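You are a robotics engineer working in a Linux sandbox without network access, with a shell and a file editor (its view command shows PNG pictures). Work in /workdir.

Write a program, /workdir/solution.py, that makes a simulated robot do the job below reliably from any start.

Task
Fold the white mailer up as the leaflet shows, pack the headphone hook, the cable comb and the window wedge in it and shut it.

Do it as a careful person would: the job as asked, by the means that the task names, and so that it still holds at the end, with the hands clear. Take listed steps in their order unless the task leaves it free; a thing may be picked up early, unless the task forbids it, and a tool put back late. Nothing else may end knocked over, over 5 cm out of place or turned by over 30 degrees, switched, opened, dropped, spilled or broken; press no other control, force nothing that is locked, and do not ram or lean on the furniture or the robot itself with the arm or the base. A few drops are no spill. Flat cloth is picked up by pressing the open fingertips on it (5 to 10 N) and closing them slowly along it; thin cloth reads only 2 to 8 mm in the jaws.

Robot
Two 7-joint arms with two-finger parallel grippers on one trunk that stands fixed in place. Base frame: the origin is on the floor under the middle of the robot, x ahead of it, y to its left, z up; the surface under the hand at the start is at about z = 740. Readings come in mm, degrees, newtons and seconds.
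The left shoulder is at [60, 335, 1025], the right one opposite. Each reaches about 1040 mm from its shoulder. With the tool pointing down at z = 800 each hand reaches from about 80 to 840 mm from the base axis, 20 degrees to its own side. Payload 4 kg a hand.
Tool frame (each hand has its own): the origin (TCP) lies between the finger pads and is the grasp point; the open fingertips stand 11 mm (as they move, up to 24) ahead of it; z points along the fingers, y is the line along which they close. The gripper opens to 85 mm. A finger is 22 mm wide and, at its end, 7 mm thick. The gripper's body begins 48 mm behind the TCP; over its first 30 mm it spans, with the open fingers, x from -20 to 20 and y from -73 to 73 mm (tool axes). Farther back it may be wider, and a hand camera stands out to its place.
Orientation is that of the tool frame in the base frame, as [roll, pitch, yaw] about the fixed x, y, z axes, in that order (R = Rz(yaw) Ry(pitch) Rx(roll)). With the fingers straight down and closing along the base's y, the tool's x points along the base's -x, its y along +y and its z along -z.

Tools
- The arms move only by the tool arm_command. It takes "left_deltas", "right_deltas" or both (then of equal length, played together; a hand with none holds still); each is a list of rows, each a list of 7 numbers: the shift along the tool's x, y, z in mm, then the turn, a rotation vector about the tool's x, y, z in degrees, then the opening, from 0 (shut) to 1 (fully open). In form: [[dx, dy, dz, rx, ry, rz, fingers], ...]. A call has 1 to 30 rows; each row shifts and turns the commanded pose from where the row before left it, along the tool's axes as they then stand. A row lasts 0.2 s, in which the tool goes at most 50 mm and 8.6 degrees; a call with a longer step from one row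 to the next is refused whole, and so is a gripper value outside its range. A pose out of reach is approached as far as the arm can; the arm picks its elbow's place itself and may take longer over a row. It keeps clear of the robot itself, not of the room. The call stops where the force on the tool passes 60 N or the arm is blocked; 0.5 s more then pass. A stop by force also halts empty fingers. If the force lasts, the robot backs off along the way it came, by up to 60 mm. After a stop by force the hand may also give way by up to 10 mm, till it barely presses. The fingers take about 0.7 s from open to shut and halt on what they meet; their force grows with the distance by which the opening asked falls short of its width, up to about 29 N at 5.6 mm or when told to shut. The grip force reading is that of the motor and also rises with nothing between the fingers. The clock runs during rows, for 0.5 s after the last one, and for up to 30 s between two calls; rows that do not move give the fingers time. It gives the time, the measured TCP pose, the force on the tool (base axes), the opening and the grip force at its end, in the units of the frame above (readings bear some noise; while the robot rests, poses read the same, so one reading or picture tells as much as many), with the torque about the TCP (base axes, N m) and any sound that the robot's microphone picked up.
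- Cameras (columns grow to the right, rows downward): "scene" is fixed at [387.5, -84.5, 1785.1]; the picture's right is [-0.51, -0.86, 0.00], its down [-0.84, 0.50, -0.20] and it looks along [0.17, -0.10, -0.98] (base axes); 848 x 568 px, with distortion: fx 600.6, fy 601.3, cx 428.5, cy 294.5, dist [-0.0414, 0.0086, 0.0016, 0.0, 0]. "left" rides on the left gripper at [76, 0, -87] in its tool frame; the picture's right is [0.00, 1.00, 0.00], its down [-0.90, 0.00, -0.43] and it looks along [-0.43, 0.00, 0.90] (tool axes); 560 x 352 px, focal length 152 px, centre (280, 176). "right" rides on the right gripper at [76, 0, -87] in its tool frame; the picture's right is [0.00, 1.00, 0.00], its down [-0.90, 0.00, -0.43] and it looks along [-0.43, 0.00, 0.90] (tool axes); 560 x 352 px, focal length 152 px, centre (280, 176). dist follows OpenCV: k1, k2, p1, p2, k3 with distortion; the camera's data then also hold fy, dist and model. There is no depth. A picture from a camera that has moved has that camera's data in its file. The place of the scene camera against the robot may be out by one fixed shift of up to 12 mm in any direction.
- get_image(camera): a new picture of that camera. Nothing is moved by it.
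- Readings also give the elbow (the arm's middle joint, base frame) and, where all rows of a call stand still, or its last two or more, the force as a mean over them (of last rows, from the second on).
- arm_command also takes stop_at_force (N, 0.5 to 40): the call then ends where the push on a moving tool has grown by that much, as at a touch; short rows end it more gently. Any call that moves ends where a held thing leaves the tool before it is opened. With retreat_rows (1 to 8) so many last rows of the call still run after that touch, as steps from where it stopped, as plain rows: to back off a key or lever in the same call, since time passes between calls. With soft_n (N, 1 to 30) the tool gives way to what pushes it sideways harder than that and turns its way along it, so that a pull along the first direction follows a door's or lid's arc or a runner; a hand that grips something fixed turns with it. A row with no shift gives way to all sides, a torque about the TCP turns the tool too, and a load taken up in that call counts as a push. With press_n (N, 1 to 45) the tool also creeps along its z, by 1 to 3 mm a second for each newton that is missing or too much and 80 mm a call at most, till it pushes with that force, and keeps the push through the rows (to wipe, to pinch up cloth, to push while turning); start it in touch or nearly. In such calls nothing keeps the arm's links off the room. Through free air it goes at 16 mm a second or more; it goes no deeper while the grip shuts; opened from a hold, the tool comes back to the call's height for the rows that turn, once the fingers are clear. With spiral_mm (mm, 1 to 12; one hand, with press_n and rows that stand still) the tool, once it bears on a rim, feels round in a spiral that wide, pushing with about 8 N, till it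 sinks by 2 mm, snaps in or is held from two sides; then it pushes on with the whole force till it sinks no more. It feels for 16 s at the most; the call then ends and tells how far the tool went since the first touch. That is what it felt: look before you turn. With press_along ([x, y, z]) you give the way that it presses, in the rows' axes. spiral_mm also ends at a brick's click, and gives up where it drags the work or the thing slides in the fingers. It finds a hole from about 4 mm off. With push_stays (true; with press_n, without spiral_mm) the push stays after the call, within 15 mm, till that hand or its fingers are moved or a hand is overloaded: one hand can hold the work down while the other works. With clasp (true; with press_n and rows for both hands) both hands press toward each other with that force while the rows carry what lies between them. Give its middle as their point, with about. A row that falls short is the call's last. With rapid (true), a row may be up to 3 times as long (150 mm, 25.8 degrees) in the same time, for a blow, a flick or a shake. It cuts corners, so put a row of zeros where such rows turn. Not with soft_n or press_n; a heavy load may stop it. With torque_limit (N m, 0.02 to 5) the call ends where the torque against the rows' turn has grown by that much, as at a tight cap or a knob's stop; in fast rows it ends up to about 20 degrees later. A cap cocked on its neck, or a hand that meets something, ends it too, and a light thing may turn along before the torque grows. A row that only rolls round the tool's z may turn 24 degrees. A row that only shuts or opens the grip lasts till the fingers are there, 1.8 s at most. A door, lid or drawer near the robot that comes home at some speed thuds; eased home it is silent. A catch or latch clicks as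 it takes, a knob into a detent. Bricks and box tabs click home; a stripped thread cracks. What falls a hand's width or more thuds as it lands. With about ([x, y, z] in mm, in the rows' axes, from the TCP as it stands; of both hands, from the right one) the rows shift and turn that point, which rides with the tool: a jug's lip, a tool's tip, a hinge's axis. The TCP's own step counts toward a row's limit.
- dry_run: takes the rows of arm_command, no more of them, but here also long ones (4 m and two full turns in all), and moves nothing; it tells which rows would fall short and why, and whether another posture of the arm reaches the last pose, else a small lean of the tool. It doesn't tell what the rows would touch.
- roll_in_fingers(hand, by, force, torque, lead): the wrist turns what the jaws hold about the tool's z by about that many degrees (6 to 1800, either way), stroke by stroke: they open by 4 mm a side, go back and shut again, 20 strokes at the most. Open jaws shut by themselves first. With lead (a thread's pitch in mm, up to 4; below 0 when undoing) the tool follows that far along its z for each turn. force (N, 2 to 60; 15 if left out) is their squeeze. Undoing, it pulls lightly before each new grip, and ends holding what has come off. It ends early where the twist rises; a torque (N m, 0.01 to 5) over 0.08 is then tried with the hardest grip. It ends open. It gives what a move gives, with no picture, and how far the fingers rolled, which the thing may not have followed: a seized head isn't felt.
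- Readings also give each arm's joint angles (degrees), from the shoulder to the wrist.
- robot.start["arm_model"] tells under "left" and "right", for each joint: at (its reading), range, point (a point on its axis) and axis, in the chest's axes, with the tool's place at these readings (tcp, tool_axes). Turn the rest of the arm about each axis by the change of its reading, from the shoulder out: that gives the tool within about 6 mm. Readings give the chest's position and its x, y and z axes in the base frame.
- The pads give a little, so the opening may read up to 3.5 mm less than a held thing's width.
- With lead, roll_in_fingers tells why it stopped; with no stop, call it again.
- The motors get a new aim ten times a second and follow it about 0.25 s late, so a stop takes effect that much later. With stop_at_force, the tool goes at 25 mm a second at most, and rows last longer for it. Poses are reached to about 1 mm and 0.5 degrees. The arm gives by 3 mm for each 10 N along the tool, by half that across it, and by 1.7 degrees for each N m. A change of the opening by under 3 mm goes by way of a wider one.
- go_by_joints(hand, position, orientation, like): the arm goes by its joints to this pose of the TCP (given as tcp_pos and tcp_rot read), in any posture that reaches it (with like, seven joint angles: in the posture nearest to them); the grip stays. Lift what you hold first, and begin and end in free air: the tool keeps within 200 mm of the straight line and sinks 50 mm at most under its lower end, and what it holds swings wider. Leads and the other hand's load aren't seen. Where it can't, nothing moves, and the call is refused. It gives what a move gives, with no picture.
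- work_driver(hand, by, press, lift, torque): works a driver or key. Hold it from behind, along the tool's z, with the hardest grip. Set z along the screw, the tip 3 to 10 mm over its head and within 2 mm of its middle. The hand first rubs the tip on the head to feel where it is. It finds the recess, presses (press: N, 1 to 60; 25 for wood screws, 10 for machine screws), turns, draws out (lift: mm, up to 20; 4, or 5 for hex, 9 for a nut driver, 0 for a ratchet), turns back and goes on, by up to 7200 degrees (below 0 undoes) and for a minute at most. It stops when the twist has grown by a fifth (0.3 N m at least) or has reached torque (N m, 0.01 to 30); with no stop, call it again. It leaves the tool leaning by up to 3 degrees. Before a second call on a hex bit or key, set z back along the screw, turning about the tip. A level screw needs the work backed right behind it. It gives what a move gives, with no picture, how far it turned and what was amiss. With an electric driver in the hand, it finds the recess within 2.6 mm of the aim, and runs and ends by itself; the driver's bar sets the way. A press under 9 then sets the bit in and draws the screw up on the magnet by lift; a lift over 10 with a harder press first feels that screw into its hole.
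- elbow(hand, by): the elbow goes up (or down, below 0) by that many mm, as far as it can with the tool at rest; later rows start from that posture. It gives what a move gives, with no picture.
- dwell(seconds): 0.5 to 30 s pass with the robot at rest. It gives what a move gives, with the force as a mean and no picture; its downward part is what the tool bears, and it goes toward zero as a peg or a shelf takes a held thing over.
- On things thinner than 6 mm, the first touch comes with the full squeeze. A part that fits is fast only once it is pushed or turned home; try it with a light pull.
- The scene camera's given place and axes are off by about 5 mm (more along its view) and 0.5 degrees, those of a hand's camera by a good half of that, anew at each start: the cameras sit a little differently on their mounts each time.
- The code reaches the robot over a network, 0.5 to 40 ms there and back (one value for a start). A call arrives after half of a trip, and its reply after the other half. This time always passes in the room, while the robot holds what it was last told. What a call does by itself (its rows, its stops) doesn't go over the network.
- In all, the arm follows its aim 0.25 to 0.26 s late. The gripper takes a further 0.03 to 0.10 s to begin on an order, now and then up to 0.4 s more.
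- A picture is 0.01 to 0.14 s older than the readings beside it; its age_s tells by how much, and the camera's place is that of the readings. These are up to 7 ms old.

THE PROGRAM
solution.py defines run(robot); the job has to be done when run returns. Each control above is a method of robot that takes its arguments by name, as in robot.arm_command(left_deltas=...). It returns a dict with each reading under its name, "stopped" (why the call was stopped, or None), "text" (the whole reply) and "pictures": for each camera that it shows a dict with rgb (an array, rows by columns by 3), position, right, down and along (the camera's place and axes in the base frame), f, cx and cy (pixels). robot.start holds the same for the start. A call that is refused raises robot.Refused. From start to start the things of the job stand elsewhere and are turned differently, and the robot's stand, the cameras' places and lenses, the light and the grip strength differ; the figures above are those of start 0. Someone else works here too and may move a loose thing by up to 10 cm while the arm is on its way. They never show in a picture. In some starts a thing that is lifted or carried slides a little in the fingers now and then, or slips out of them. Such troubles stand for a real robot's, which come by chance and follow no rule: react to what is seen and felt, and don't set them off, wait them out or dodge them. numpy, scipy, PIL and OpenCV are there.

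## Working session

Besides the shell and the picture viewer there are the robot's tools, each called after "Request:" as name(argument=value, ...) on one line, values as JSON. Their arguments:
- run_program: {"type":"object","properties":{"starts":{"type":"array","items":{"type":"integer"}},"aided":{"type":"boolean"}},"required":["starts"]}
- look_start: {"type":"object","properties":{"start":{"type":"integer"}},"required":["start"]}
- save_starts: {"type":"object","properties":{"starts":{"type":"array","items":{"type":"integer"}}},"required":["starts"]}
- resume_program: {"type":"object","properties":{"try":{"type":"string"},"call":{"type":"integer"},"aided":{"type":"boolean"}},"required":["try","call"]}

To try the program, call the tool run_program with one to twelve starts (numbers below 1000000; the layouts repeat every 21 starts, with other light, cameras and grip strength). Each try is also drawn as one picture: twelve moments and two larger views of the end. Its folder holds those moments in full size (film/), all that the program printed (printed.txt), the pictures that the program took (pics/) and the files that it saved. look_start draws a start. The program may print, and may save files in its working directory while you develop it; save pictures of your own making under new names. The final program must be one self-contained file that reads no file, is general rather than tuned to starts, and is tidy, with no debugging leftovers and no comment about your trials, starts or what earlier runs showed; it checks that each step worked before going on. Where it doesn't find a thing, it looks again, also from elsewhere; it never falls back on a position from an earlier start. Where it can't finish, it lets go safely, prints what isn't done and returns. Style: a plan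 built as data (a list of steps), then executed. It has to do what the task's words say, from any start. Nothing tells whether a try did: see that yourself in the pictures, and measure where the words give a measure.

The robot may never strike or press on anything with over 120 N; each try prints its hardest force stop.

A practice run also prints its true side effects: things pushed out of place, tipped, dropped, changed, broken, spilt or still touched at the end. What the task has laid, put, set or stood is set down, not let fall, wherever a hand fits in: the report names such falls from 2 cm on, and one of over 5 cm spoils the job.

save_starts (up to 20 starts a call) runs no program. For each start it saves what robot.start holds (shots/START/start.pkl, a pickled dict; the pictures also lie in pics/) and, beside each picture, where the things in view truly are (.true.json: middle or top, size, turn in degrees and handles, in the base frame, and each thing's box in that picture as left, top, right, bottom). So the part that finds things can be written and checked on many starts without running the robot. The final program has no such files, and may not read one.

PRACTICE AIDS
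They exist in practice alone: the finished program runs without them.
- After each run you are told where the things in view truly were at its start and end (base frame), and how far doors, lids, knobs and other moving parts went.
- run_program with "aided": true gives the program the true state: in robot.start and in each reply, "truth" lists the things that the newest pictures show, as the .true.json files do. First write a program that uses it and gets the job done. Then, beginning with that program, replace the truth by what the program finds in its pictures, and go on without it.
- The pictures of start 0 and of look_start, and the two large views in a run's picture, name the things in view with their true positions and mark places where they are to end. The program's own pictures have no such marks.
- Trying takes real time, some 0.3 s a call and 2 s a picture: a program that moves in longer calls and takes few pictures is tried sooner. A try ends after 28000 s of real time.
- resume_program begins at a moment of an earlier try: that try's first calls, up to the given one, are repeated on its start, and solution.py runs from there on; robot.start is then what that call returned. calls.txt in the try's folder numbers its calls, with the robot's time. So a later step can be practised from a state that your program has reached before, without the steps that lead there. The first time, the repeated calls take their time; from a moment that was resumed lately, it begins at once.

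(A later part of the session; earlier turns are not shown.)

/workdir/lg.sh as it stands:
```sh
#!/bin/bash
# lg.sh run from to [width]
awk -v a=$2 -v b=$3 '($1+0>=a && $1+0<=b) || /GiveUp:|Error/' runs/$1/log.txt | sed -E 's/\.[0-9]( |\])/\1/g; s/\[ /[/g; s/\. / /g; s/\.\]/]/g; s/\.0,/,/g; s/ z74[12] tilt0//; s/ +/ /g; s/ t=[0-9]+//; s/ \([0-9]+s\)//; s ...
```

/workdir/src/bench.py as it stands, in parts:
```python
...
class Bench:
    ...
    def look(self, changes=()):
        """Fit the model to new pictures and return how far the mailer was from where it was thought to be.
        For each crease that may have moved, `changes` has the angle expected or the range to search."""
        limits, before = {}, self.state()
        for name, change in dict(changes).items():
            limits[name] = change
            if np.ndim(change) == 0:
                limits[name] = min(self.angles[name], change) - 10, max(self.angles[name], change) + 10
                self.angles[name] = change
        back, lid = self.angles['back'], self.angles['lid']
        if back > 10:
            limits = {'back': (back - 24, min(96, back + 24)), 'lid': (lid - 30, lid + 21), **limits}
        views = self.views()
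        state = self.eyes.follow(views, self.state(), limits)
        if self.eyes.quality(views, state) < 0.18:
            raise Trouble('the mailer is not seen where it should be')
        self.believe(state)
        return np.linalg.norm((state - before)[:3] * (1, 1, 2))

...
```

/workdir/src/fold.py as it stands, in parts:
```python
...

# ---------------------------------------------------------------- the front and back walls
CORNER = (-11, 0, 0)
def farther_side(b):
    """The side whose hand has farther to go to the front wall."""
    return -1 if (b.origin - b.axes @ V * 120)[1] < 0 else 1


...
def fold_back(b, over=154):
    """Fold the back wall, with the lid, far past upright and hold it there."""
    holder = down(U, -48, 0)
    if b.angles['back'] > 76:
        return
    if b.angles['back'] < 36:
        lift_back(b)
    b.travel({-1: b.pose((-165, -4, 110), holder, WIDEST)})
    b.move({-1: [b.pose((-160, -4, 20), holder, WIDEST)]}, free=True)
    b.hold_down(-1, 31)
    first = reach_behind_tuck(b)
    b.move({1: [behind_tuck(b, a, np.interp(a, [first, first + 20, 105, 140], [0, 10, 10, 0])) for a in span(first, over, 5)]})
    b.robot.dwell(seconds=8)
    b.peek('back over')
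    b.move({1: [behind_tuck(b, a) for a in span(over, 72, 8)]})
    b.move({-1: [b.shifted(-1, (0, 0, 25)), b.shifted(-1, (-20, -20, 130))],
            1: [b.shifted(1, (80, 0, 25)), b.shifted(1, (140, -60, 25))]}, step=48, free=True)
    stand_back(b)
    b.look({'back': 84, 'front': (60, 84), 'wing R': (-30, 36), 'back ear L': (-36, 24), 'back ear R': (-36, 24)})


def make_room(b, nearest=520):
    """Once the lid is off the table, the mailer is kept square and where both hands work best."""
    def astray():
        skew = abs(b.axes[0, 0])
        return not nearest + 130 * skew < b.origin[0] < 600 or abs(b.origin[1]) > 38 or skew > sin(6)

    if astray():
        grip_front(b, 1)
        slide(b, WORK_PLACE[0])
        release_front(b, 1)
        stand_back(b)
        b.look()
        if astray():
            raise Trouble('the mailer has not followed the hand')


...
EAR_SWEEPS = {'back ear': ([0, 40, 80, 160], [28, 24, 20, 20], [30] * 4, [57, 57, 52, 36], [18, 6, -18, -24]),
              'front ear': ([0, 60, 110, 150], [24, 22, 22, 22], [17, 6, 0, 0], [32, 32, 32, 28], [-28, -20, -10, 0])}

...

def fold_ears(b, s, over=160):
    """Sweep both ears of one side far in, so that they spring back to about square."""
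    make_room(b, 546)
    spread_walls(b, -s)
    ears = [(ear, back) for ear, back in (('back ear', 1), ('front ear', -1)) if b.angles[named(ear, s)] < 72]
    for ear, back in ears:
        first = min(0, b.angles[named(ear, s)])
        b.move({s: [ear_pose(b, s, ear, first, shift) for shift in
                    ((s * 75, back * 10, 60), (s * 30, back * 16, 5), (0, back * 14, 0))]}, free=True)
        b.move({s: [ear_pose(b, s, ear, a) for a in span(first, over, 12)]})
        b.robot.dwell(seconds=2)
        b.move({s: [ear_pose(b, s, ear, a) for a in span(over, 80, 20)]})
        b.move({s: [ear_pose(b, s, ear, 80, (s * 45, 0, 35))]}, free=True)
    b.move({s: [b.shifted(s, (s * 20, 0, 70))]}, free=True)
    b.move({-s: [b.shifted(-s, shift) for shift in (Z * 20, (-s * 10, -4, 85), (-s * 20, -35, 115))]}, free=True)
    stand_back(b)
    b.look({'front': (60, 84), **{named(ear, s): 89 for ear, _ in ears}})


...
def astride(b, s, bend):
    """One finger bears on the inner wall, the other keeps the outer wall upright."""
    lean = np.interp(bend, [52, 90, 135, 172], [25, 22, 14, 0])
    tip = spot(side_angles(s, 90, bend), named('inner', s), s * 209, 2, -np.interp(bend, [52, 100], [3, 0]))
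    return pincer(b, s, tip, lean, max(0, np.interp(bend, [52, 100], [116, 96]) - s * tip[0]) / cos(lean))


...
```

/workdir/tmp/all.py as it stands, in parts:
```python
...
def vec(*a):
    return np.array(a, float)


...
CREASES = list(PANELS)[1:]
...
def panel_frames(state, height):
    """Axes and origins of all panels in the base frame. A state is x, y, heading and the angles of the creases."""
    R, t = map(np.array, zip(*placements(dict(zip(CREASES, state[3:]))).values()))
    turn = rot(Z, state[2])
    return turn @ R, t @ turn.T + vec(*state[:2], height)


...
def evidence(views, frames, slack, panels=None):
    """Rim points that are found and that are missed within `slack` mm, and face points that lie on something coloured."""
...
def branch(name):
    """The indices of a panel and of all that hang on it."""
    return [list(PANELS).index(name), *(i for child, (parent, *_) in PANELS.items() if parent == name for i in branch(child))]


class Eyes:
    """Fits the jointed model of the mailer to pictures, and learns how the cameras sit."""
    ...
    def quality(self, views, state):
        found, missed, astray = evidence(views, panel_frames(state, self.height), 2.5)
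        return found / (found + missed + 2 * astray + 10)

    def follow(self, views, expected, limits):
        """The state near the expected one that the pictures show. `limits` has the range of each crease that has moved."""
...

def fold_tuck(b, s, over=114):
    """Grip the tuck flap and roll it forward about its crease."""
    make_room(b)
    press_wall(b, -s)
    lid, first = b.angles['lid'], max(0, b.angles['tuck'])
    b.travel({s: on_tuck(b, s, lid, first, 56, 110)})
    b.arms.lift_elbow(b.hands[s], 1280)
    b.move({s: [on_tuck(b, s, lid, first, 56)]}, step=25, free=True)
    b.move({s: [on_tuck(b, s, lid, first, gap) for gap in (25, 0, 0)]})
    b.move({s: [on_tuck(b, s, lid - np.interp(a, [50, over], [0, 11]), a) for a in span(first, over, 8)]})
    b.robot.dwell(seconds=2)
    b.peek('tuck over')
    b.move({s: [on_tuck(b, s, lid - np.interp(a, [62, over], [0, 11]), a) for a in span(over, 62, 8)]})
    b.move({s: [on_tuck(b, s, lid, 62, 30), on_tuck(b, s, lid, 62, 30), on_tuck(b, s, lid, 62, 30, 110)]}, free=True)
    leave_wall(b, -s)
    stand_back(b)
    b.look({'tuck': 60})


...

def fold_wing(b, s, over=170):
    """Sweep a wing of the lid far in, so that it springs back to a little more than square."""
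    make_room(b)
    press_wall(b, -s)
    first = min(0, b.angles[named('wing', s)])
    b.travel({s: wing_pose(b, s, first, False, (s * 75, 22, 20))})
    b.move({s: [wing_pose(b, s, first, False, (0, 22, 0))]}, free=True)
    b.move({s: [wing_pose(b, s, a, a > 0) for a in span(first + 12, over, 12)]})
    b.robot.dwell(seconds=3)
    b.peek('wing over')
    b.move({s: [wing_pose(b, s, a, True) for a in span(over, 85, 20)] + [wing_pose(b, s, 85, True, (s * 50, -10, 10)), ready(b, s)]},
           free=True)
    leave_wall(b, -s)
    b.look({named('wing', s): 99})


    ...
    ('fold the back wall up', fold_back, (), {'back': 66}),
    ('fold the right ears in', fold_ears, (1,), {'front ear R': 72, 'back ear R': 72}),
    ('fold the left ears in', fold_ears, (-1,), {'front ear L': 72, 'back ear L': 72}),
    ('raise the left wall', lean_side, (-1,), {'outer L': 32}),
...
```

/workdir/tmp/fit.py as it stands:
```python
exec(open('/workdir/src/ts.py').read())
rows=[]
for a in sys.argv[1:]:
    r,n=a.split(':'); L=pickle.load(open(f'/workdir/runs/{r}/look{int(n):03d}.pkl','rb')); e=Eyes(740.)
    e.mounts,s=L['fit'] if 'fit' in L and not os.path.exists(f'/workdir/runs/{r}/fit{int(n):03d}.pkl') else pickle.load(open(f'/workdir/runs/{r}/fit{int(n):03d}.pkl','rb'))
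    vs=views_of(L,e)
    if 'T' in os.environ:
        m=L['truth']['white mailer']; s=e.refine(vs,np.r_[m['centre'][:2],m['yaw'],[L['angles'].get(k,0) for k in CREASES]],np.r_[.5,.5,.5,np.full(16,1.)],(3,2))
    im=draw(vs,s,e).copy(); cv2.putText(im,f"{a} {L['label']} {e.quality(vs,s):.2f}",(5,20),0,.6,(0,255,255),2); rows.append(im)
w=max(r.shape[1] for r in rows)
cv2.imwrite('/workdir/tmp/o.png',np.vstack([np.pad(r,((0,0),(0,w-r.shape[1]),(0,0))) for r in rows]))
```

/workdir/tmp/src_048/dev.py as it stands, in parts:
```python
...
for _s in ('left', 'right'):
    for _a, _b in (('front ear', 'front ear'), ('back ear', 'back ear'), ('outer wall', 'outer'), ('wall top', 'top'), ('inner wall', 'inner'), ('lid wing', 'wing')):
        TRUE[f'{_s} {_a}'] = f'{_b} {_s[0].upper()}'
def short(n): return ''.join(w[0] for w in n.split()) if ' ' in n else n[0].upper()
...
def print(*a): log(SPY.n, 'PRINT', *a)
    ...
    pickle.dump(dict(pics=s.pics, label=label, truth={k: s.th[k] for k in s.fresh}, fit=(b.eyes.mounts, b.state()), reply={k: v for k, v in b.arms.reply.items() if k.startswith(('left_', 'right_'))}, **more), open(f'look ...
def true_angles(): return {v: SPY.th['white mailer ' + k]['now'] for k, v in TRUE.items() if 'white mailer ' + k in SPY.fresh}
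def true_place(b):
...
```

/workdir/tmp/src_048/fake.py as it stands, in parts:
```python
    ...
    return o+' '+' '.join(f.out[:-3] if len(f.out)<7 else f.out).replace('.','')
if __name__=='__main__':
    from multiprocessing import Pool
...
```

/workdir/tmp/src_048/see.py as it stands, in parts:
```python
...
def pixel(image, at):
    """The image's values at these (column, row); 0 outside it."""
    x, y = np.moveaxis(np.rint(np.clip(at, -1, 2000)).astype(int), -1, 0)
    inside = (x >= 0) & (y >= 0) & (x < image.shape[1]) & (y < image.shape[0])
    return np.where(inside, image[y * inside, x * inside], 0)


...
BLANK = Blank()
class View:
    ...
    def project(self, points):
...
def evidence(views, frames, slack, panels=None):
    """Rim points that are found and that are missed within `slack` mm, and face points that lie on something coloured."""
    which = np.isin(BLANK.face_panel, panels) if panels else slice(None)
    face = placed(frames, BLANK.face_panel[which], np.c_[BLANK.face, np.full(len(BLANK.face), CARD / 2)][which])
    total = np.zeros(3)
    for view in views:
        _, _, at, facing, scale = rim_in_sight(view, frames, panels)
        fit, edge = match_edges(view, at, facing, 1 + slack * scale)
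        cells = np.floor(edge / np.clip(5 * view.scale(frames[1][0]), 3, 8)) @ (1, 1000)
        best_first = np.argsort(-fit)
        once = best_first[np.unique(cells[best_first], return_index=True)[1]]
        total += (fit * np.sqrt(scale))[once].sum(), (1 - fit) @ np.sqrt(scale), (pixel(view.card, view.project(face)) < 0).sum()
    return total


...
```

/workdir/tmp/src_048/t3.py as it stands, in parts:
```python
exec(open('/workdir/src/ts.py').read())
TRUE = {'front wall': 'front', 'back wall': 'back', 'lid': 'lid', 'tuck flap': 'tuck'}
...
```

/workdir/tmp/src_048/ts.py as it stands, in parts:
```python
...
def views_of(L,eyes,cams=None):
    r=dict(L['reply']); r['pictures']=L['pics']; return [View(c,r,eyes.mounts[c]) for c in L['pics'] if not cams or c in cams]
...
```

View /workdir/tmp/o.png

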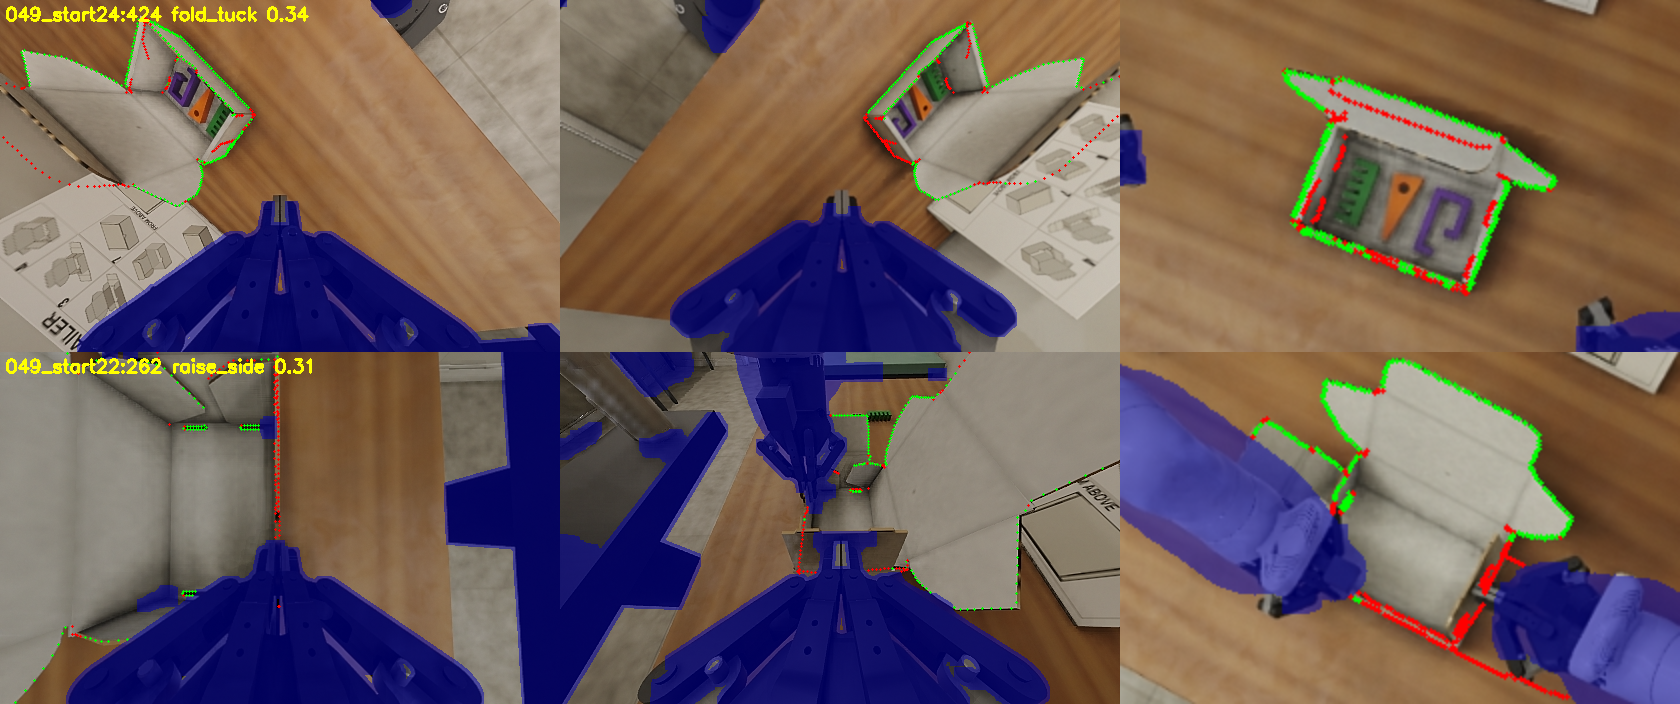

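```bash
cd /workdir/src; cat ts.py; cat > t6.py <<'E'
exec(open('/workdir/src/ts.py').read())
np.set_printoptions(precision=0,suppress=True,linewidth=200)
def scan(a,name,angles):
    r,n=a.split(':'); L=pickle.load(open(f'/workdir/runs/{r}/look{int(n):03d}.pkl','rb')); e=Eyes(740.); e.mounts,s=L['fit']; vs=views_of(L,e); i=3+CREASES.index(name)
    print(a,name,L['expected'][i],L['limits'].get(name))
    for x in angles:
        t=s.copy(); t[i]=x; fr=panel_frames(t,740.)
        print('  ',x,*[evidence([v],fr,3,branch(name)) for v in vs],'| 6mm',evidence(vs,fr,6,branch(name)))
scan('049_start24:424','tuck',(0,20,34,45,52,56,59,62,66,75,105))
scan('049_start22:262','outer R',(0,14,50,75,86,90,94))
scan('049_start22:302','outer R',(0,14,50,88))
E
python3 t6.py
```

```text
import os; os.environ['OMP_NUM_THREADS']='1'; os.environ['OPENBLAS_NUM_THREADS']='1'
import pickle,json,glob,time,sys
exec(open('/workdir/src/geo.py').read()); exec(open('/workdir/src/see.py').read())
np.set_printoptions(precision=1,suppress=True,linewidth=200); cv2.setNumThreads(1)
def views_of(L,eyes,cams=None):
    r=dict(L['reply']); r['pictures']=L['pics']; return [View(c,r,eyes.mounts[c]) for c in L['pics'] if not cams or c in cams]
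def draw(views,state,eyes,k=1):
    fr=panel_frames(state,eyes.height); ims=[]
    for v in views:
        im=v.rgb.copy(); im[~v.free]=im[~v.free]//2+np.uint8([0,0,90]); im=cv2.resize(im,None,fx=k,fy=k,interpolation=cv2.INTER_CUBIC)
        _,_,at,fc,sc=rim_in_sight(v,fr); fit,_=match_edges(v,at,fc,1+2.5*sc)
        for a,f in zip(at,fit): cv2.circle(im,np.rint((a+.5)*k-.5).astype(int),1,(0,255,0) if f>.3 else (255,0,0),-1)
        if v.name=='scene':
            c=np.rint(v.project(vec(*state[:2],800))*k).astype(int); x0=np.clip(c[0]-140*k,0,568*k); y0=np.clip(c[1]-100*k,0,392*k); im=cv2.resize(im[y0:y0+176*k,x0:x0+280*k],(560*k,352*k))
        ims.append(im)
    return np.hstack(ims)[...,::-1]
049_start24:424 tuck 60.0 (np.float64(-9.47865435940809), 70)
   0 [ 0. 22.  3.] [ 8. 20.  8.] [ 0. 35. 40.] | 6mm [10. 76. 51.]
   20 [ 0. 22.  3.] [ 2. 26.  4.] [22. 24.  0.] | 6mm [26. 71.  7.]
   34 [ 0. 25.  2.] [ 5. 27.  2.] [22. 26.  0.] | 6mm [30. 75.  4.]
   45 [ 0. 29. 11.] [ 2. 33.  5.] [21. 24.  0.] | 6mm [26. 83. 16.]
   52 [ 0. 31. 15.] [ 7. 31.  5.] [22. 24.  0.] | 6mm [37. 76. 20.]
   56 [ 0. 34. 14.] [ 1. 40. 14.] [33. 11.  0.] | 6mm [42. 75. 28.]
   59 [ 0. 35. 16.] [ 0. 41. 14.] [40.  4.  0.] | 6mm [41. 77. 30.]
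   62 [ 0. 36. 11.] [ 1. 42.  9.] [35. 10.  0.] | 6mm [41. 81. 20.]
   66 [ 0. 37. 15.] [ 4. 43. 10.] [27. 19.  0.] | 6mm [50. 80. 25.]
   75 [ 0. 69. 16.] [ 0. 74.  6.] [23. 23.  0.] | 6mm [ 30. 158.  22.]
   105 [ 2. 69.  0.] [ 4. 65.  0.] [18.  5.  0.] | 6mm [ 35. 129.   0.]
049_start22:262 outer R 90.0 (np.float64(-9.150614233380459), 100)
   0 [ 0. 19.  2.] [0. 0. 0.] [ 1. 23. 17.] | 6mm [ 1. 42. 19.]
   14 [ 1. 12.  2.] [0. 0. 0.] [ 0. 23. 17.] | 6mm [ 2. 34. 19.]
   50 [ 1. 10.  3.] [0. 0. 0.] [ 0. 27. 18.] | 6mm [ 2. 36. 21.]
   75 [ 0. 12.  3.] [ 0. 12.  0.] [ 0. 67. 45.] | 6mm [ 2. 89. 48.]
   86 [ 0. 13.  1.] [ 2. 21. 10.] [ 2. 57. 36.] | 6mm [ 9. 84. 47.]
   90 [ 0. 15.  2.] [ 8. 19. 14.] [ 3. 71. 31.] | 6mm [16. 98. 47.]
   94 [ 2. 16.  3.] [ 3. 37. 15.] [ 3. 60. 17.] | 6mm [ 14. 107.  35.]
049_start22:302 outer R 90.0 (np.float64(36.44252976139106), 100)
   0 [ 0. 17.  3.] [0. 0. 1.] [ 0. 25. 24.] | 6mm [ 0. 41. 28.]
   14 [ 1. 12.  3.] [0. 0. 0.] [ 0. 25. 23.] | 6mm [ 1. 37. 26.]
   50 [0. 7. 4.] [0. 0. 0.] [ 0. 27. 24.] | 6mm [ 0. 34. 28.]
   88 [1. 1. 4.] [ 9. 23. 10.] [ 6. 53. 15.] | 6mm [18. 71. 29.]
```

```bash
cd /workdir/src; cat > t3.py <<'E'
"""offline re-fit of saved looks. V=variant; S=1 adds false expectations (a step that failed)"""
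exec(open('/workdir/src/ts.py').read())
exec(os.environ.get('V',''))
TRUE = {'front wall': 'front', 'back wall': 'back', 'lid': 'lid', 'tuck flap': 'tuck'}
for _s in ('left', 'right'):
    for _a, _b in (('front ear', 'front ear'), ('back ear', 'back ear'), ('outer wall', 'outer'), ('wall top', 'top'), ('inner wall', 'inner'), ('lid wing', 'wing')):
        TRUE[f'{_s} {_a}'] = f'{_b} {_s[0].upper()}'
def one(f):
    L=pickle.load(open(f,'rb'))
    if 'expected' not in L or len(L['pics'])<3: return None
    e=Eyes(740.); e.mounts=L['fit'][0]; ex,lim=L['expected'].copy(),dict(L['limits']); A=dict(zip(CREASES,L['fit'][1][3:]))
    t={v:L['truth']['white mailer '+k]['now'] for k,v in TRUE.items() if 'white mailer '+k in L['truth']}
    if 'S' in os.environ:
        lab=L['label']; ch={}
        if lab=='make_room' and A['front ear R']<30: ch={'front ear R':89,'back ear R':89}
        elif lab=='fold_ears' and A['back ear L']<30: ch={'front ear L':89,'back ear L':89}
        elif lab=='slide' and A['front ear L']>60 and A['outer L']<10: ch={'outer L':90}
        elif lab=='slide' and A['outer L']>30 and A['outer R']<10: ch={'outer R':90}
        elif lab=='pack' and int(f[-7:-4])%2: ch={'tuck':60}
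        elif lab=='fold_tuck': ch={'wing R':99}
        elif lab=='fold_wing' and A['wing L']<30: ch={'wing L':99}
        if not ch: return None
        for n,a in ch.items(): t.setdefault(n,A[n]); lim[n]=(min(A[n],a)-10,a+10); ex[3+CREASES.index(n)]=a
    vs=views_of(L,e); s=e.follow(vs,ex,lim)
    bad=[f'{n}={a:.0f}/{t[n]:.0f}' for n,a in zip(CREASES,s[3:]) if n in t and abs(t[n]-a)>7 and (n in lim)]
    m=L['truth'].get('white mailer'); d=np.zeros(3)
    if m: d=s[:3]-vec(*m['centre'][:2],m['yaw']); d[2]=(d[2]+180)%360-180
    return f[14:-4].replace('/look',':').replace('_start','_'),L['label'],bad,d,e.quality(vs,s)
if __name__=='__main__':
    from multiprocessing import Pool
    fs=sorted(f for p in sys.argv[1:] for f in glob.glob(f'/workdir/runs/{p}*/look*.pkl')); n=k=0; Q=[]
    for r in Pool(2).imap(one,fs,8):
        if r:
            n+=1; Q.append((r[4],r[0],r[1])); k+=len(r[2])
            if r[2] or abs(r[3]).max()>3: print(r[0],r[1],*r[2],r[3] if abs(r[3]).max()>3 else '',f'q{r[4]:.2f}')
    print(n,'looks',k,'bad; q',np.percentile([q[0] for q in Q],[2,10,50]).round(2)*100,[f'{q:.2f} {a} {b}' for q,a,b in sorted(Q)[:5]])
E
time python3 t3.py 048 049
```

```text
048_10:258 leave_inner inner R=26/53  q0.52
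048_10:298 hold_side [ 3.5  0.7 -0.3] q0.38
048_13:338 hold_side [ 3.3 -0.1 -0.1] q0.45
049_21:303 hold_side [ 4.2  0.8 -0.5] q0.39
049_21:309 raise_side [ 3.8 -0.4 -0.5] q0.42
049_22:146 lift_back wing R=35/15  q0.53
049_22:262 raise_side outer R=14/90  q0.31
049_22:282 raise_side outer R=50/90  q0.29
049_22:534 press_wall lid=6/-1  q0.21
049_23:273 leave_inner inner R=27/52  q0.55
049_24:424 fold_tuck tuck=34/59  q0.34
049_24:430 carry_out tuck=31/59  q0.33
049_24:451 fold_tuck tuck=21/63  q0.33
049_24:457 carry_out tuck=105/63  q0.31
049_24:479 fold_tuck tuck=106/68  q0.34
049_27:257 leave_inner inner R=26/54  q0.54
049_27:493 shut_lid [0.4 4.2 0.3] q0.27
049_29:388 leave_inner inner R=23/51  q0.52
049_29:430 hold_side [ 4.3 -0.   0.5] q0.39
049_29:436 raise_side [ 4.6 -1.  -0.4] q0.38
399 looks 13 bad; q [26. 33. 55.] ['0.20 049_22:557 shut_lid', '0.21 049_22:534 press_wall', '0.22 049_22:527 fold_wing', '0.22 048_4:527 shut_lid', '0.22 049_22:516 press_wall']
real	2m47.025s
user	5m20.874s
sys	0m1.564s
```

```bash
cd /workdir/src; python3 - <<'E'
def sub(f,a,b):
    s=open(f).read(); assert s.count(a)==1,(f,a,s.count(a)); open(f,'w').write(s.replace(a,b))
sub('see.py','''        total += (fit * np.sqrt(scale))[once].sum(), (1 - fit) @ np.sqrt(scale), (pixel(view.card, view.project(face)) < 0).sum()
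''','''        sight = face - view.position
        frontal = np.sum(sight * frames[0][BLANK.face_panel[which], :, 2], 1) ** 2 / np.sum(sight ** 2, 1)
        astray = np.minimum(3 * frontal, 1) @ (pixel(view.card, view.project(face)) < 0)
        total += (fit * np.sqrt(scale))[once].sum(), (1 - fit) @ np.sqrt(scale), astray
''')
sub('see.py','''and face points that lie on something coloured."""''','''and face points that lie on something coloured.
    A face that is seen edge-on counts for little."""''')
E
python3 t6.py | grep -v "^   [0-9]* .*XXX" | cut -c1-100 | awk '{print}' | sed -E 's/ +/ /g'; python3 t3.py 048 049 | grep -v hold_side; S=1 python3 t3.py 048 049
```

```text
049_start24:424 tuck 60.0 (np.float64(-9.47865435940809), 70)
 0 [ 0. 22. 3.] [ 8. 20. 8.] [ 0. 35. 12.] | 6mm [10. 76. 23.]
 20 [ 0. 22. 3.] [ 2. 26. 4.] [22. 24. 0.] | 6mm [26. 71. 7.]
 34 [ 0. 25. 2.] [ 5. 27. 1.] [22. 26. 0.] | 6mm [30. 75. 3.]
 45 [ 0. 29. 4.] [ 2. 33. 1.] [21. 24. 0.] | 6mm [26. 83. 6.]
 52 [ 0. 31. 3.] [ 7. 31. 1.] [22. 24. 0.] | 6mm [37. 76. 4.]
 56 [ 0. 34. 2.] [ 1. 40. 1.] [33. 11. 0.] | 6mm [42. 75. 3.]
 59 [ 0. 35. 1.] [ 0. 41. 1.] [40. 4. 0.] | 6mm [41. 77. 2.]
 62 [ 0. 36. 0.] [ 1. 42. 0.] [35. 10. 0.] | 6mm [41. 81. 1.]
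 66 [ 0. 37. 0.] [ 4. 43. 0.] [27. 19. 0.] | 6mm [50. 80. 0.]
 75 [ 0. 69. 0.] [ 0. 74. 0.] [23. 23. 0.] | 6mm [ 30. 158. 0.]
 105 [ 2. 69. 0.] [ 4. 65. 0.] [18. 5. 0.] | 6mm [ 35. 129. 0.]
049_start22:262 outer R 90.0 (np.float64(-9.150614233380459), 100)
 0 [ 0. 19. 2.] [0. 0. 0.] [ 1. 23. 17.] | 6mm [ 1. 42. 19.]
 14 [ 1. 12. 2.] [0. 0. 0.] [ 0. 23. 17.] | 6mm [ 2. 34. 19.]
 50 [ 1. 10. 3.] [0. 0. 0.] [ 0. 27. 18.] | 6mm [ 2. 36. 21.]
 75 [ 0. 12. 3.] [ 0. 12. 0.] [ 0. 67. 5.] | 6mm [ 2. 89. 8.]
 86 [ 0. 13. 1.] [ 2. 21. 6.] [ 2. 57. 1.] | 6mm [ 9. 84. 8.]
 90 [ 0. 15. 2.] [ 8. 19. 10.] [ 3. 71. 2.] | 6mm [16. 98. 14.]
 94 [ 2. 16. 3.] [ 3. 37. 12.] [ 3. 60. 3.] | 6mm [ 14. 107. 18.]
049_start22:302 outer R 90.0 (np.float64(36.44252976139106), 100)
 0 [ 0. 17. 3.] [0. 0. 1.] [ 0. 25. 24.] | 6mm [ 0. 41. 28.]
 14 [ 1. 12. 3.] [0. 0. 0.] [ 0. 25. 23.] | 6mm [ 1. 37. 26.]
 50 [0. 7. 4.] [0. 0. 0.] [ 0. 27. 23.] | 6mm [ 0. 34. 27.]
 88 [1. 1. 4.] [ 9. 23. 5.] [ 6. 53. 0.] | 6mm [18. 71. 9.]
048_10:258 leave_inner inner R=26/53  q0.58
049_21:309 raise_side [ 3.8 -0.4 -0.5] q0.45
049_22:534 press_wall lid=6/-1  q0.24
049_23:273 leave_inner inner R=27/52  q0.61
049_24:424 fold_tuck tuck=68/59  q0.35
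049_24:430 carry_out tuck=31/59  q0.37
049_27:257 leave_inner inner R=26/54  q0.60
049_27:493 shut_lid [0.4 4.2 0.3] q0.30
049_29:388 leave_inner inner R=23/51  q0.59
049_29:436 raise_side [ 4.6 -1.  -0.4] q0.41
399 looks 8 bad; q [29. 38. 60.] ['0.24 049_22:534 press_wall', '0.25 049_22:516 press_wall', '0.26 049_22:527 fold_wing', '0.27 049_22:557 shut_lid', '0.27 049_24:516 press_wall']
048_10:158 make_room front ear R=89/-1  q0.69
048_13:195 make_room front ear R=90/-1  q0.68
048_13:462 fold_tuck tuck=70/60  q0.44
049_21:163 make_room front ear R=88/-1  q0.74
049_22:173 make_room front ear R=91/-1  q0.67
049_22:196 fold_ears front ear L=89/-1  q0.67
049_23:172 make_room front ear R=89/-1  q0.64
049_23:437 fold_tuck tuck=71/59  q0.40
049_24:424 fold_tuck tuck=69/59  q0.35
049_27:180 fold_ears front ear L=88/-1  q0.58
049_29:288 make_room front ear R=88/-1  q0.63
76 looks 11 bad; q [32. 39. 56.] ['0.29 049_22:509 fold_wing', '0.29 049_24:509 fold_wing', '0.35 049_22:491 fold_tuck', '0.35 049_24:424 fold_tuck', '0.37 048_4:479 fold_wing']
```

```bash
cd /workdir/src; sed -i '/^scan(/d' t6.py; cat >> t6.py <<'E'
scan(sys.argv[1],sys.argv[2],[float(x) for x in sys.argv[3:]])
E
python3 t6.py 049_start22:196 'front ear L' -10 0 10 80 89 | sed -E 's/ +/ /g'; python3 t6.py 049_start27:180 'front ear L' -10 0 10 80 89| sed -E 's/ +/ /g'; python3 t6.py 049_start22:219 'front ear L' 0 89| sed -E 's/ +/ /g'; python3 t6.py 049_start21:163 'front ear R' 0 89| sed -E 's/ +/ /g'; cd ..; python3 tmp/fit.py 049_start22:196 049_start22:534
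```

```text
049_start22:196 front ear L -0.4683817060447957 None
 -10.0 [ 3. 20. 0.] [4. 8. 0.] [ 1. 20. 0.] | 6mm [12. 43. 1.]
 0.0 [ 5. 14. 0.] [5. 9. 0.] [6. 2. 0.] | 6mm [20. 20. 0.]
 10.0 [ 1. 15. 0.] [1. 6. 0.] [3. 7. 0.] | 6mm [ 7. 24. 0.]
 80.0 [ 0. 12. 0.] [0. 7. 0.] [ 1. 12. 0.] | 6mm [ 2. 29. 0.]
 89.0 [ 0. 12. 0.] [ 0. 10. 0.] [ 1. 12. 0.] | 6mm [ 2. 32. 0.]
049_start27:180 front ear L -1.6593954552898589 None
 -10.0 [ 5. 12. 0.] [3. 8. 0.] [ 3. 22. 0.] | 6mm [17. 35. 0.]
 0.0 [ 8. 13. 0.] [10. 3. 0.] [ 7. 17. 0.] | 6mm [30. 27. 0.]
 10.0 [ 4. 14. 0.] [2. 2. 0.] [ 5. 12. 0.] | 6mm [14. 23. 0.]
 80.0 [ 2. 15. 0.] [ 1. 13. 0.] [ 3. 14. 0.] | 6mm [10. 35. 0.]
 89.0 [ 2. 15. 0.] [ 1. 13. 0.] [ 3. 14. 0.] | 6mm [11. 35. 0.]
049_start22:219 front ear L 89.0 (np.float64(-10.376335733823352), 99)
 0.0 [ 6. 12. 0.] [ 3. 10. 0.] [ 4. 10. 0.] | 6mm [16. 30. 0.]
 89.0 [7. 4. 0.] [5. 5. 0.] [ 0. 16. 0.] | 6mm [13. 25. 0.]
049_start21:163 front ear R -2.127510422375417 None
 0.0 [10. 3. 0.] [10. 11. 0.] [5. 6. 0.] | 6mm [28. 16. 0.]
 89.0 [ 0. 10. 0.] [ 1. 12. 0.] [ 0. 18. 0.] | 6mm [ 2. 38. 0.]
```

View /workdir/tmp/o.png

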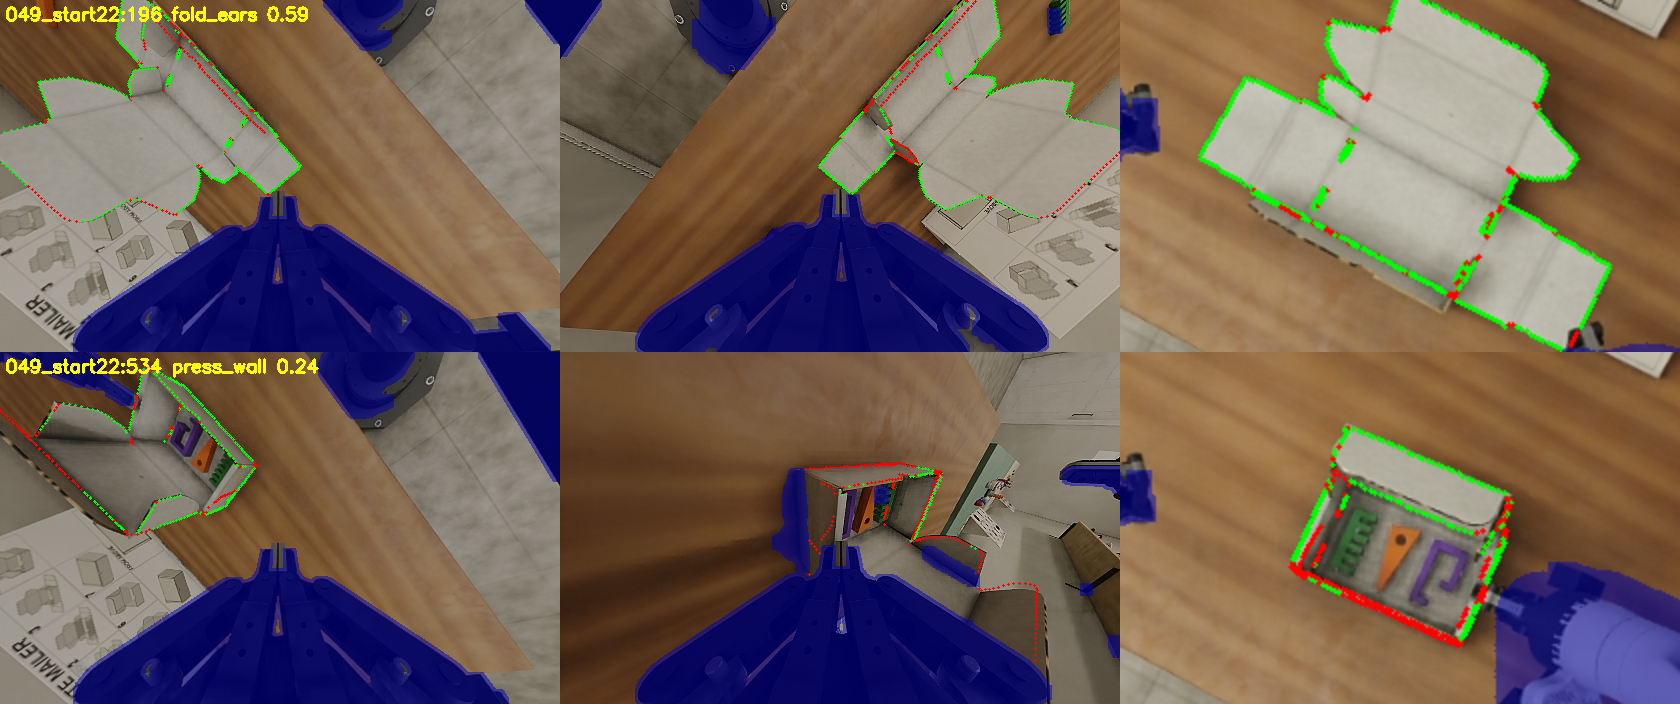

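```bash
cd /workdir; grep -E "PEEK" runs/049_start27/log.txt | sed -E 's/ (t|i|o)[RL]=[0-9]+//g' | cut -c1-130 | tail -16; ./lg.sh 049_start27 468 494 170 | grep shut_lid; for s in 21 22 23 24 29; do ./lg.sh 049_start$s 400 700 170 | grep -B3 "PEEK down" | grep -v "|+" | sed -E 's/ (t|i|o)[RL]=[0-9]+//g'; done
```

```text
139 PEEK back over F=78 B=150 L=3 beL=-34 beR=-34 wR=11 | err[0.4 1.1 0.4] z741 tilt0
215 PEEK tilted F=77 B=68 | err[2.1 0.3 0.3] z773 tilt16
240 PEEK tilted F=75 B=71 | err[2.7 3.  0.1] z771 tilt18
251 PEEK half down F=90 B=72 wR=12 | err[ 0.5  0.4 -0.4] z741 tilt0
262 PEEK righted F=91 B=89 wR=8 | err[1.  1.2 0.4] z743 tilt2
273 PEEK half down F=90 B=87 wR=12 | err[-0.   1.   0.3] z741 tilt0
278 PEEK squeezed F=90 B=87 wR=12 | err[-0.   0.   0.3] z742 tilt0
309 PEEK half down wR=12 | err[0.2 0.  0.3] z742 tilt0
314 PEEK squeezed wR=12 | err[ 0.2 -1.   0.3] z742 tilt0
419 PEEK tuck over F=89 B=85 L=-9 T=112 wR=12 | err[-0.5  0.7 -1.4] z741 tilt0
439 PEEK wing over L=-6 T=61 wR=171 | err[1.5 0.7 0.9] z743 tilt1
457 PEEK wing over L=-6 T=61 wL=164 wR=98 | err[ 3.7  0.1 -2.6] z743 tilt1
475 PEEK lid half down F=89 B=91 L=47 T=60 wL=95 wR=98 | err[ 5.9 -0.7 -2.7] z741 tilt0
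478 PEEK tuck in F=89 L=50 T=116 wL=95 wR=98 | err[ 3.9  0.3 -1.7] z741 tilt0
481 PEEK entered F=89 L=66 T=116 wL=95 wR=98 | err[ 1.9  0.3 -0.7] z741 tilt0
488 PEEK down F=86 B=90 L=90 T=89 wL=95 wR=98 | err[-4.1  0.3  0.3] z741 tilt0
470 shut_lid |- [-89 35 225] e[131 112 44 ] F[-1 -0 0] g84
471 shut_lid |- [-27 37 145] e[60 3 -79] F[-1 -0 1] g85
472 shut_lid |- [-28 -60 126] e[-0 -94 -19 ] F[-1 1 1 ] g85
473 shut_lid |- [-27 -46 125] e[0 14 8] F[0 0 2] g55
476 shut_lid |- [-27 -24 103] e[0 10 -22 ] F[-1 -5 3] g43
479 shut_lid |- [-27 -29 82] e[0 -13 -23] F[-0 -1 2] g43
484 shut_lid |- [-27 -42 88] e[0 -4 8] F[-0 0 2] g63
485 shut_lid |- [-26 -48 62] e[1 -3 -23] F[-0 -0 1] g62
486 shut_lid |+ [216 -72 167 ] e[0 0 0] F[-0 0 -0] g0 |- [-27 -48 62] e[1 0 1] F[-0 0 -0] g62
489 shut_lid |- [-212 -75 171] e[-190 -29 113] F[-0 -0 0] g0
490 shut_lid |+ [173 50 35] e[-30 127 -138] F[0 1 -0] g0 |- [-176 50 33] e[26 129 -144] F[0 -0 0] g0
493 LOOK shut_lid F=90/86 B=90 L=90 wR=97 wL=95 | [585 -4 -89] q0.27 err[0 4 0]
484 shut_lid |- [-27 -42 88] e[0 -3 8] F[-0 0 4] g62
485 shut_lid |- [-28 -48 61] e[-0 -2 -24] F[0 -0 2 ] g62
488 PEEK down F=89 B=90 L=92 T=87 wL=100 wR=96 | err[1 -1 -0 ]
548 shut_lid |- [-27 -43 90] e[0 -4 9] F[-1 1 2] g62
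549 shut_lid |- [-26 -48 63] e[1 -3 -23] F[0 -0 3] g62
552 PEEK down F=89 B=91 L=89 T=90 wL=96 wR=96 | err[1 -1 -0]
494 shut_lid |- [-27 -42 89] e[0 -3 8] F[0 0 3] g63
495 shut_lid |- [-29 -48 62] e[-1 -2 -24] F[1 -0 1] g63
498 PEEK down F=89 B=91 L=90 T=90 wL=96 wR=93 | err[3 -1 -0]
548 shut_lid |- [-28 -41 86] e[-1 -3 6] F[-0 -0 3] g62
549 shut_lid |- [-28 -47 60] e[-0 -2 -25] F[-0 1 1] g62
552 PEEK down F=90 B=90 L=92 T=87 wL=98 wR=95 | err[0 -1 -0 ]
626 shut_lid |- [-26 -41 88] e[1 -3 8] F[-0 1 3] g63
627 shut_lid |- [-27 -48 61] e[0 -3 -25 ] F[-0 -0 2] g62
630 PEEK down F=89 B=90 L=92 T=88 wL=97 wR=98 | err[0 -1 0]
```

```bash
cd /workdir; ./lg.sh 049_start29 30 52 250; ./lg.sh 049_start29 90 200 120 | grep -E "LOOK|STEP"
```

```text
31 FIND window wedge [719 -203 748 ] 36 up1 true [713, -199, 748] 47 0
31 STEP get the headphone hook out of the way
34 FIND headphone hook [573 -291 748 ] -46 up1 true [572, -291, 748] -46 0
35 clear_away |- [258 268 188] e[-75 9 -1] F[-0 0 0 ] g85
37 take |+ [-306 -30 119] e[128 -64 -66] F[0 0 0] g74
38 take |+ [-306 -30 54] e[0 0 -65] F[-0 -0 -0] g74
39 FIND headphone hook [515 -269 748 ] -46 up1 true [511, -266, 748] -46 0
40 PRINT get the headphone hook out of the way: the headphone hook has moved
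41 draw_out |+ [-307 -29 169] e[-1 0 110] F[-1 -0 -0] g85 |- [258 268 299] e[-0 0 110] F[0 -0 -0] g85
42 rise |+ [-307 -29 170] e[0 0 0] F[-0 0 -0] g85 |- [258 268 300] e[-0 0 0] F[0 0 0] g85
43 stand_back |+ [-57 -25 152] e[253 2 -5] F[0 -0 0] g0 |- [13 93 225] e[-247 -177 -62] F[-0 -0 0] g0 left hand out of reach, approached as far as the arm can: row 13 (row 13: the arm would meet the other arm; short by 14 mm and 4 degrees) right hand
43 PRINT clearing the hands: a pose is out of reach
46 LOOK carry_out | [634 7 73] q0.85 err[0 -0 -0]
49 FIND headphone hook [504 -268 748 ] -48 up1 true [507, -264, 748] -46 0
50 clear_away |- [256 268 190 ] e[245 177 -47] F[-0 -0 -0] g85
52 take |+ [-304 42 122] e[-250 69 -38] F[0 -0 -0] g73
109 STEP turn the blank to face the robot
121 LOOK drag | [616 -11 50] q0.87 err[-0 -0 0]
133 LOOK drag | [600 -24 29] q0.86 err[0 -0 -0]
145 LOOK drag | [589 -28 13 ] q0.86 err[-0 -1 -0 ]
157 LOOK drag | [577 -29 -1] q0.85 err[-0 -0 0]
169 LOOK drag | [568 -25 -16] q0.86 err[-0 -0 -0]
181 LOOK drag | [560 -20 -32] q0.86 err[-0 -0 0]
193 LOOK drag | [545 -9 -54] q0.87 err[-0 -0 -0]
```

```bash
cd /workdir; ./lg.sh 049_start21 60 80 200; grep -l "left the tool" runs/04[6-9]*/log.txt | while read f; do grep -H "left the tool" $f | grep -v fold_ears | sed -E 's/runs\///; s/\/log.txt//; s/ \|.*stopped/ stopped/' | cut -c1-90; done; cat runs/049_start21/printed.txt | head
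```

```text
60 take |+ [312 168 54] e[-4 6 -63] F[0 -0 0] g60
61 FIND window wedge [792 -290 748 ] -125 up1 true [799, -292, 748] -115 0
63 take |+ [312 168 39] e[1 -0 -15 ] F[-0 -1 0] g60
64 take |+ [309 172 8] e[-3 3 -31] F[-0 -0 -0] g60
65 take |+ [309 173 3] e[-1 0 -1] F[-1 -0 -0] g26
66 take |+ [309 173 26] e[-0 0 21] F[-0 -0 0] g26
68 set_aside |+ [347 44 25] e[37 -123 -1 ] F[1 -1 -0] g0 stopped in row 17 (right hand): the held thing left the tool; the commanded pose is now the measured one
69 set_aside |+ [355 16 25] e[7 -27 -0] F[-0 0 -0] g0
69 PRINT get the window wedge out of the way: the window wedge is not in the fingers
70 draw_out |+ [362 30 134] e[7 14 109] F[-0 0 0] g22 |- [-394 115 300] e[-0 -0 110] F[0 -0 0] g85
71 rise |+ [362 30 135] e[0 -0 0] F[0 0 -0] g22 |- [-394 115 301] e[-0 0 1] F[1 0 -0] g85
72 stand_back |+ [214 -75 170 ] e[-143 -113 33] F[-0 0 1] g0 |- [-215 -74 169] e[173 -194 -120] F[0 -1 0] g0
73 lift_elbow |+ [214 -75 169] e[-0 0 -0] F[-0 -0 0 ] g0 |- [-215 -74 169] e[-0 0 -0] F[-0 0 -0] g0
76 LOOK carry_out | [510 -74 -65 ] q0.86 err[0 -0 0 ]
79 FIND window wedge [735 -349 748 ] -55 up1 true [741, -346, 748] -44 0
80 STEP turn the blank to face the robot
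80 STEP fold the front wall up
046_start17:82 crease_back t=96 stopped in row 4 (left hand): the held thing left the tool
046_start17:120 lift_off t=139 stopped in row 3 (left hand): the held thing left the tool;
046_start17:147 lift_off t=174 stopped in row 3 (right hand): the held thing left the tool
046_start17:223 latch_side t=291 stopped in row 5 (right hand): the held thing left the to
046_start17:261 leave_walls t=336 stopped in row 2 (left hand): the held thing left the to
046_start5:120 lift_off t=157 stopped in row 3 (left hand): the held thing left the tool; 
046_start5:147 lift_off t=193 stopped in row 3 (right hand): the held thing left the tool;
046_start5:403 shut_lid t=491 stopped in row 4 (left hand): the held thing left the tool; 
046_start8:191 lift_off t=226 stopped in row 3 (left hand): the held thing left the tool; 
046_start8:218 lift_off t=261 stopped in row 3 (right hand): the held thing left the tool;
046_start9:119 lift_off t=141 stopped in row 3 (left hand): the held thing left the tool; 
046_start9:146 lift_off t=177 stopped in row 3 (right hand): the held thing left the tool;
048_start10:491 shut_lid t=626 stopped in row 14 (left hand): the held thing left the tool
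048_start13:84 set_aside t=73 stopped in row 9 (right hand): the held thing left the tool;
048_start13:287 bend_inner t=352 stopped in row 13 (right hand): the held thing left the t
048_start17:273 bend_inner t=346 stopped in row 13 (right hand): the held thing left the t
048_start17:497 shut_lid t=620 stopped in row 14 (left hand): the held thing left the tool
048_start17:498 shut_lid t=621 stopped in row 1 (left hand): the held thing left the tool;
049_start21:68 set_aside t=66 stopped in row 17 (right hand): the held thing left the tool
049_start23:175 spread_walls t=217 stopped in row 2 (left hand): the held thing left the t
049_start24:162 spread_walls t=202 stopped in row 3 (left hand): the held thing left the t
049_start27:482 leave_wall t=616 stopped in row 8 (left hand): the held thing left the too
```

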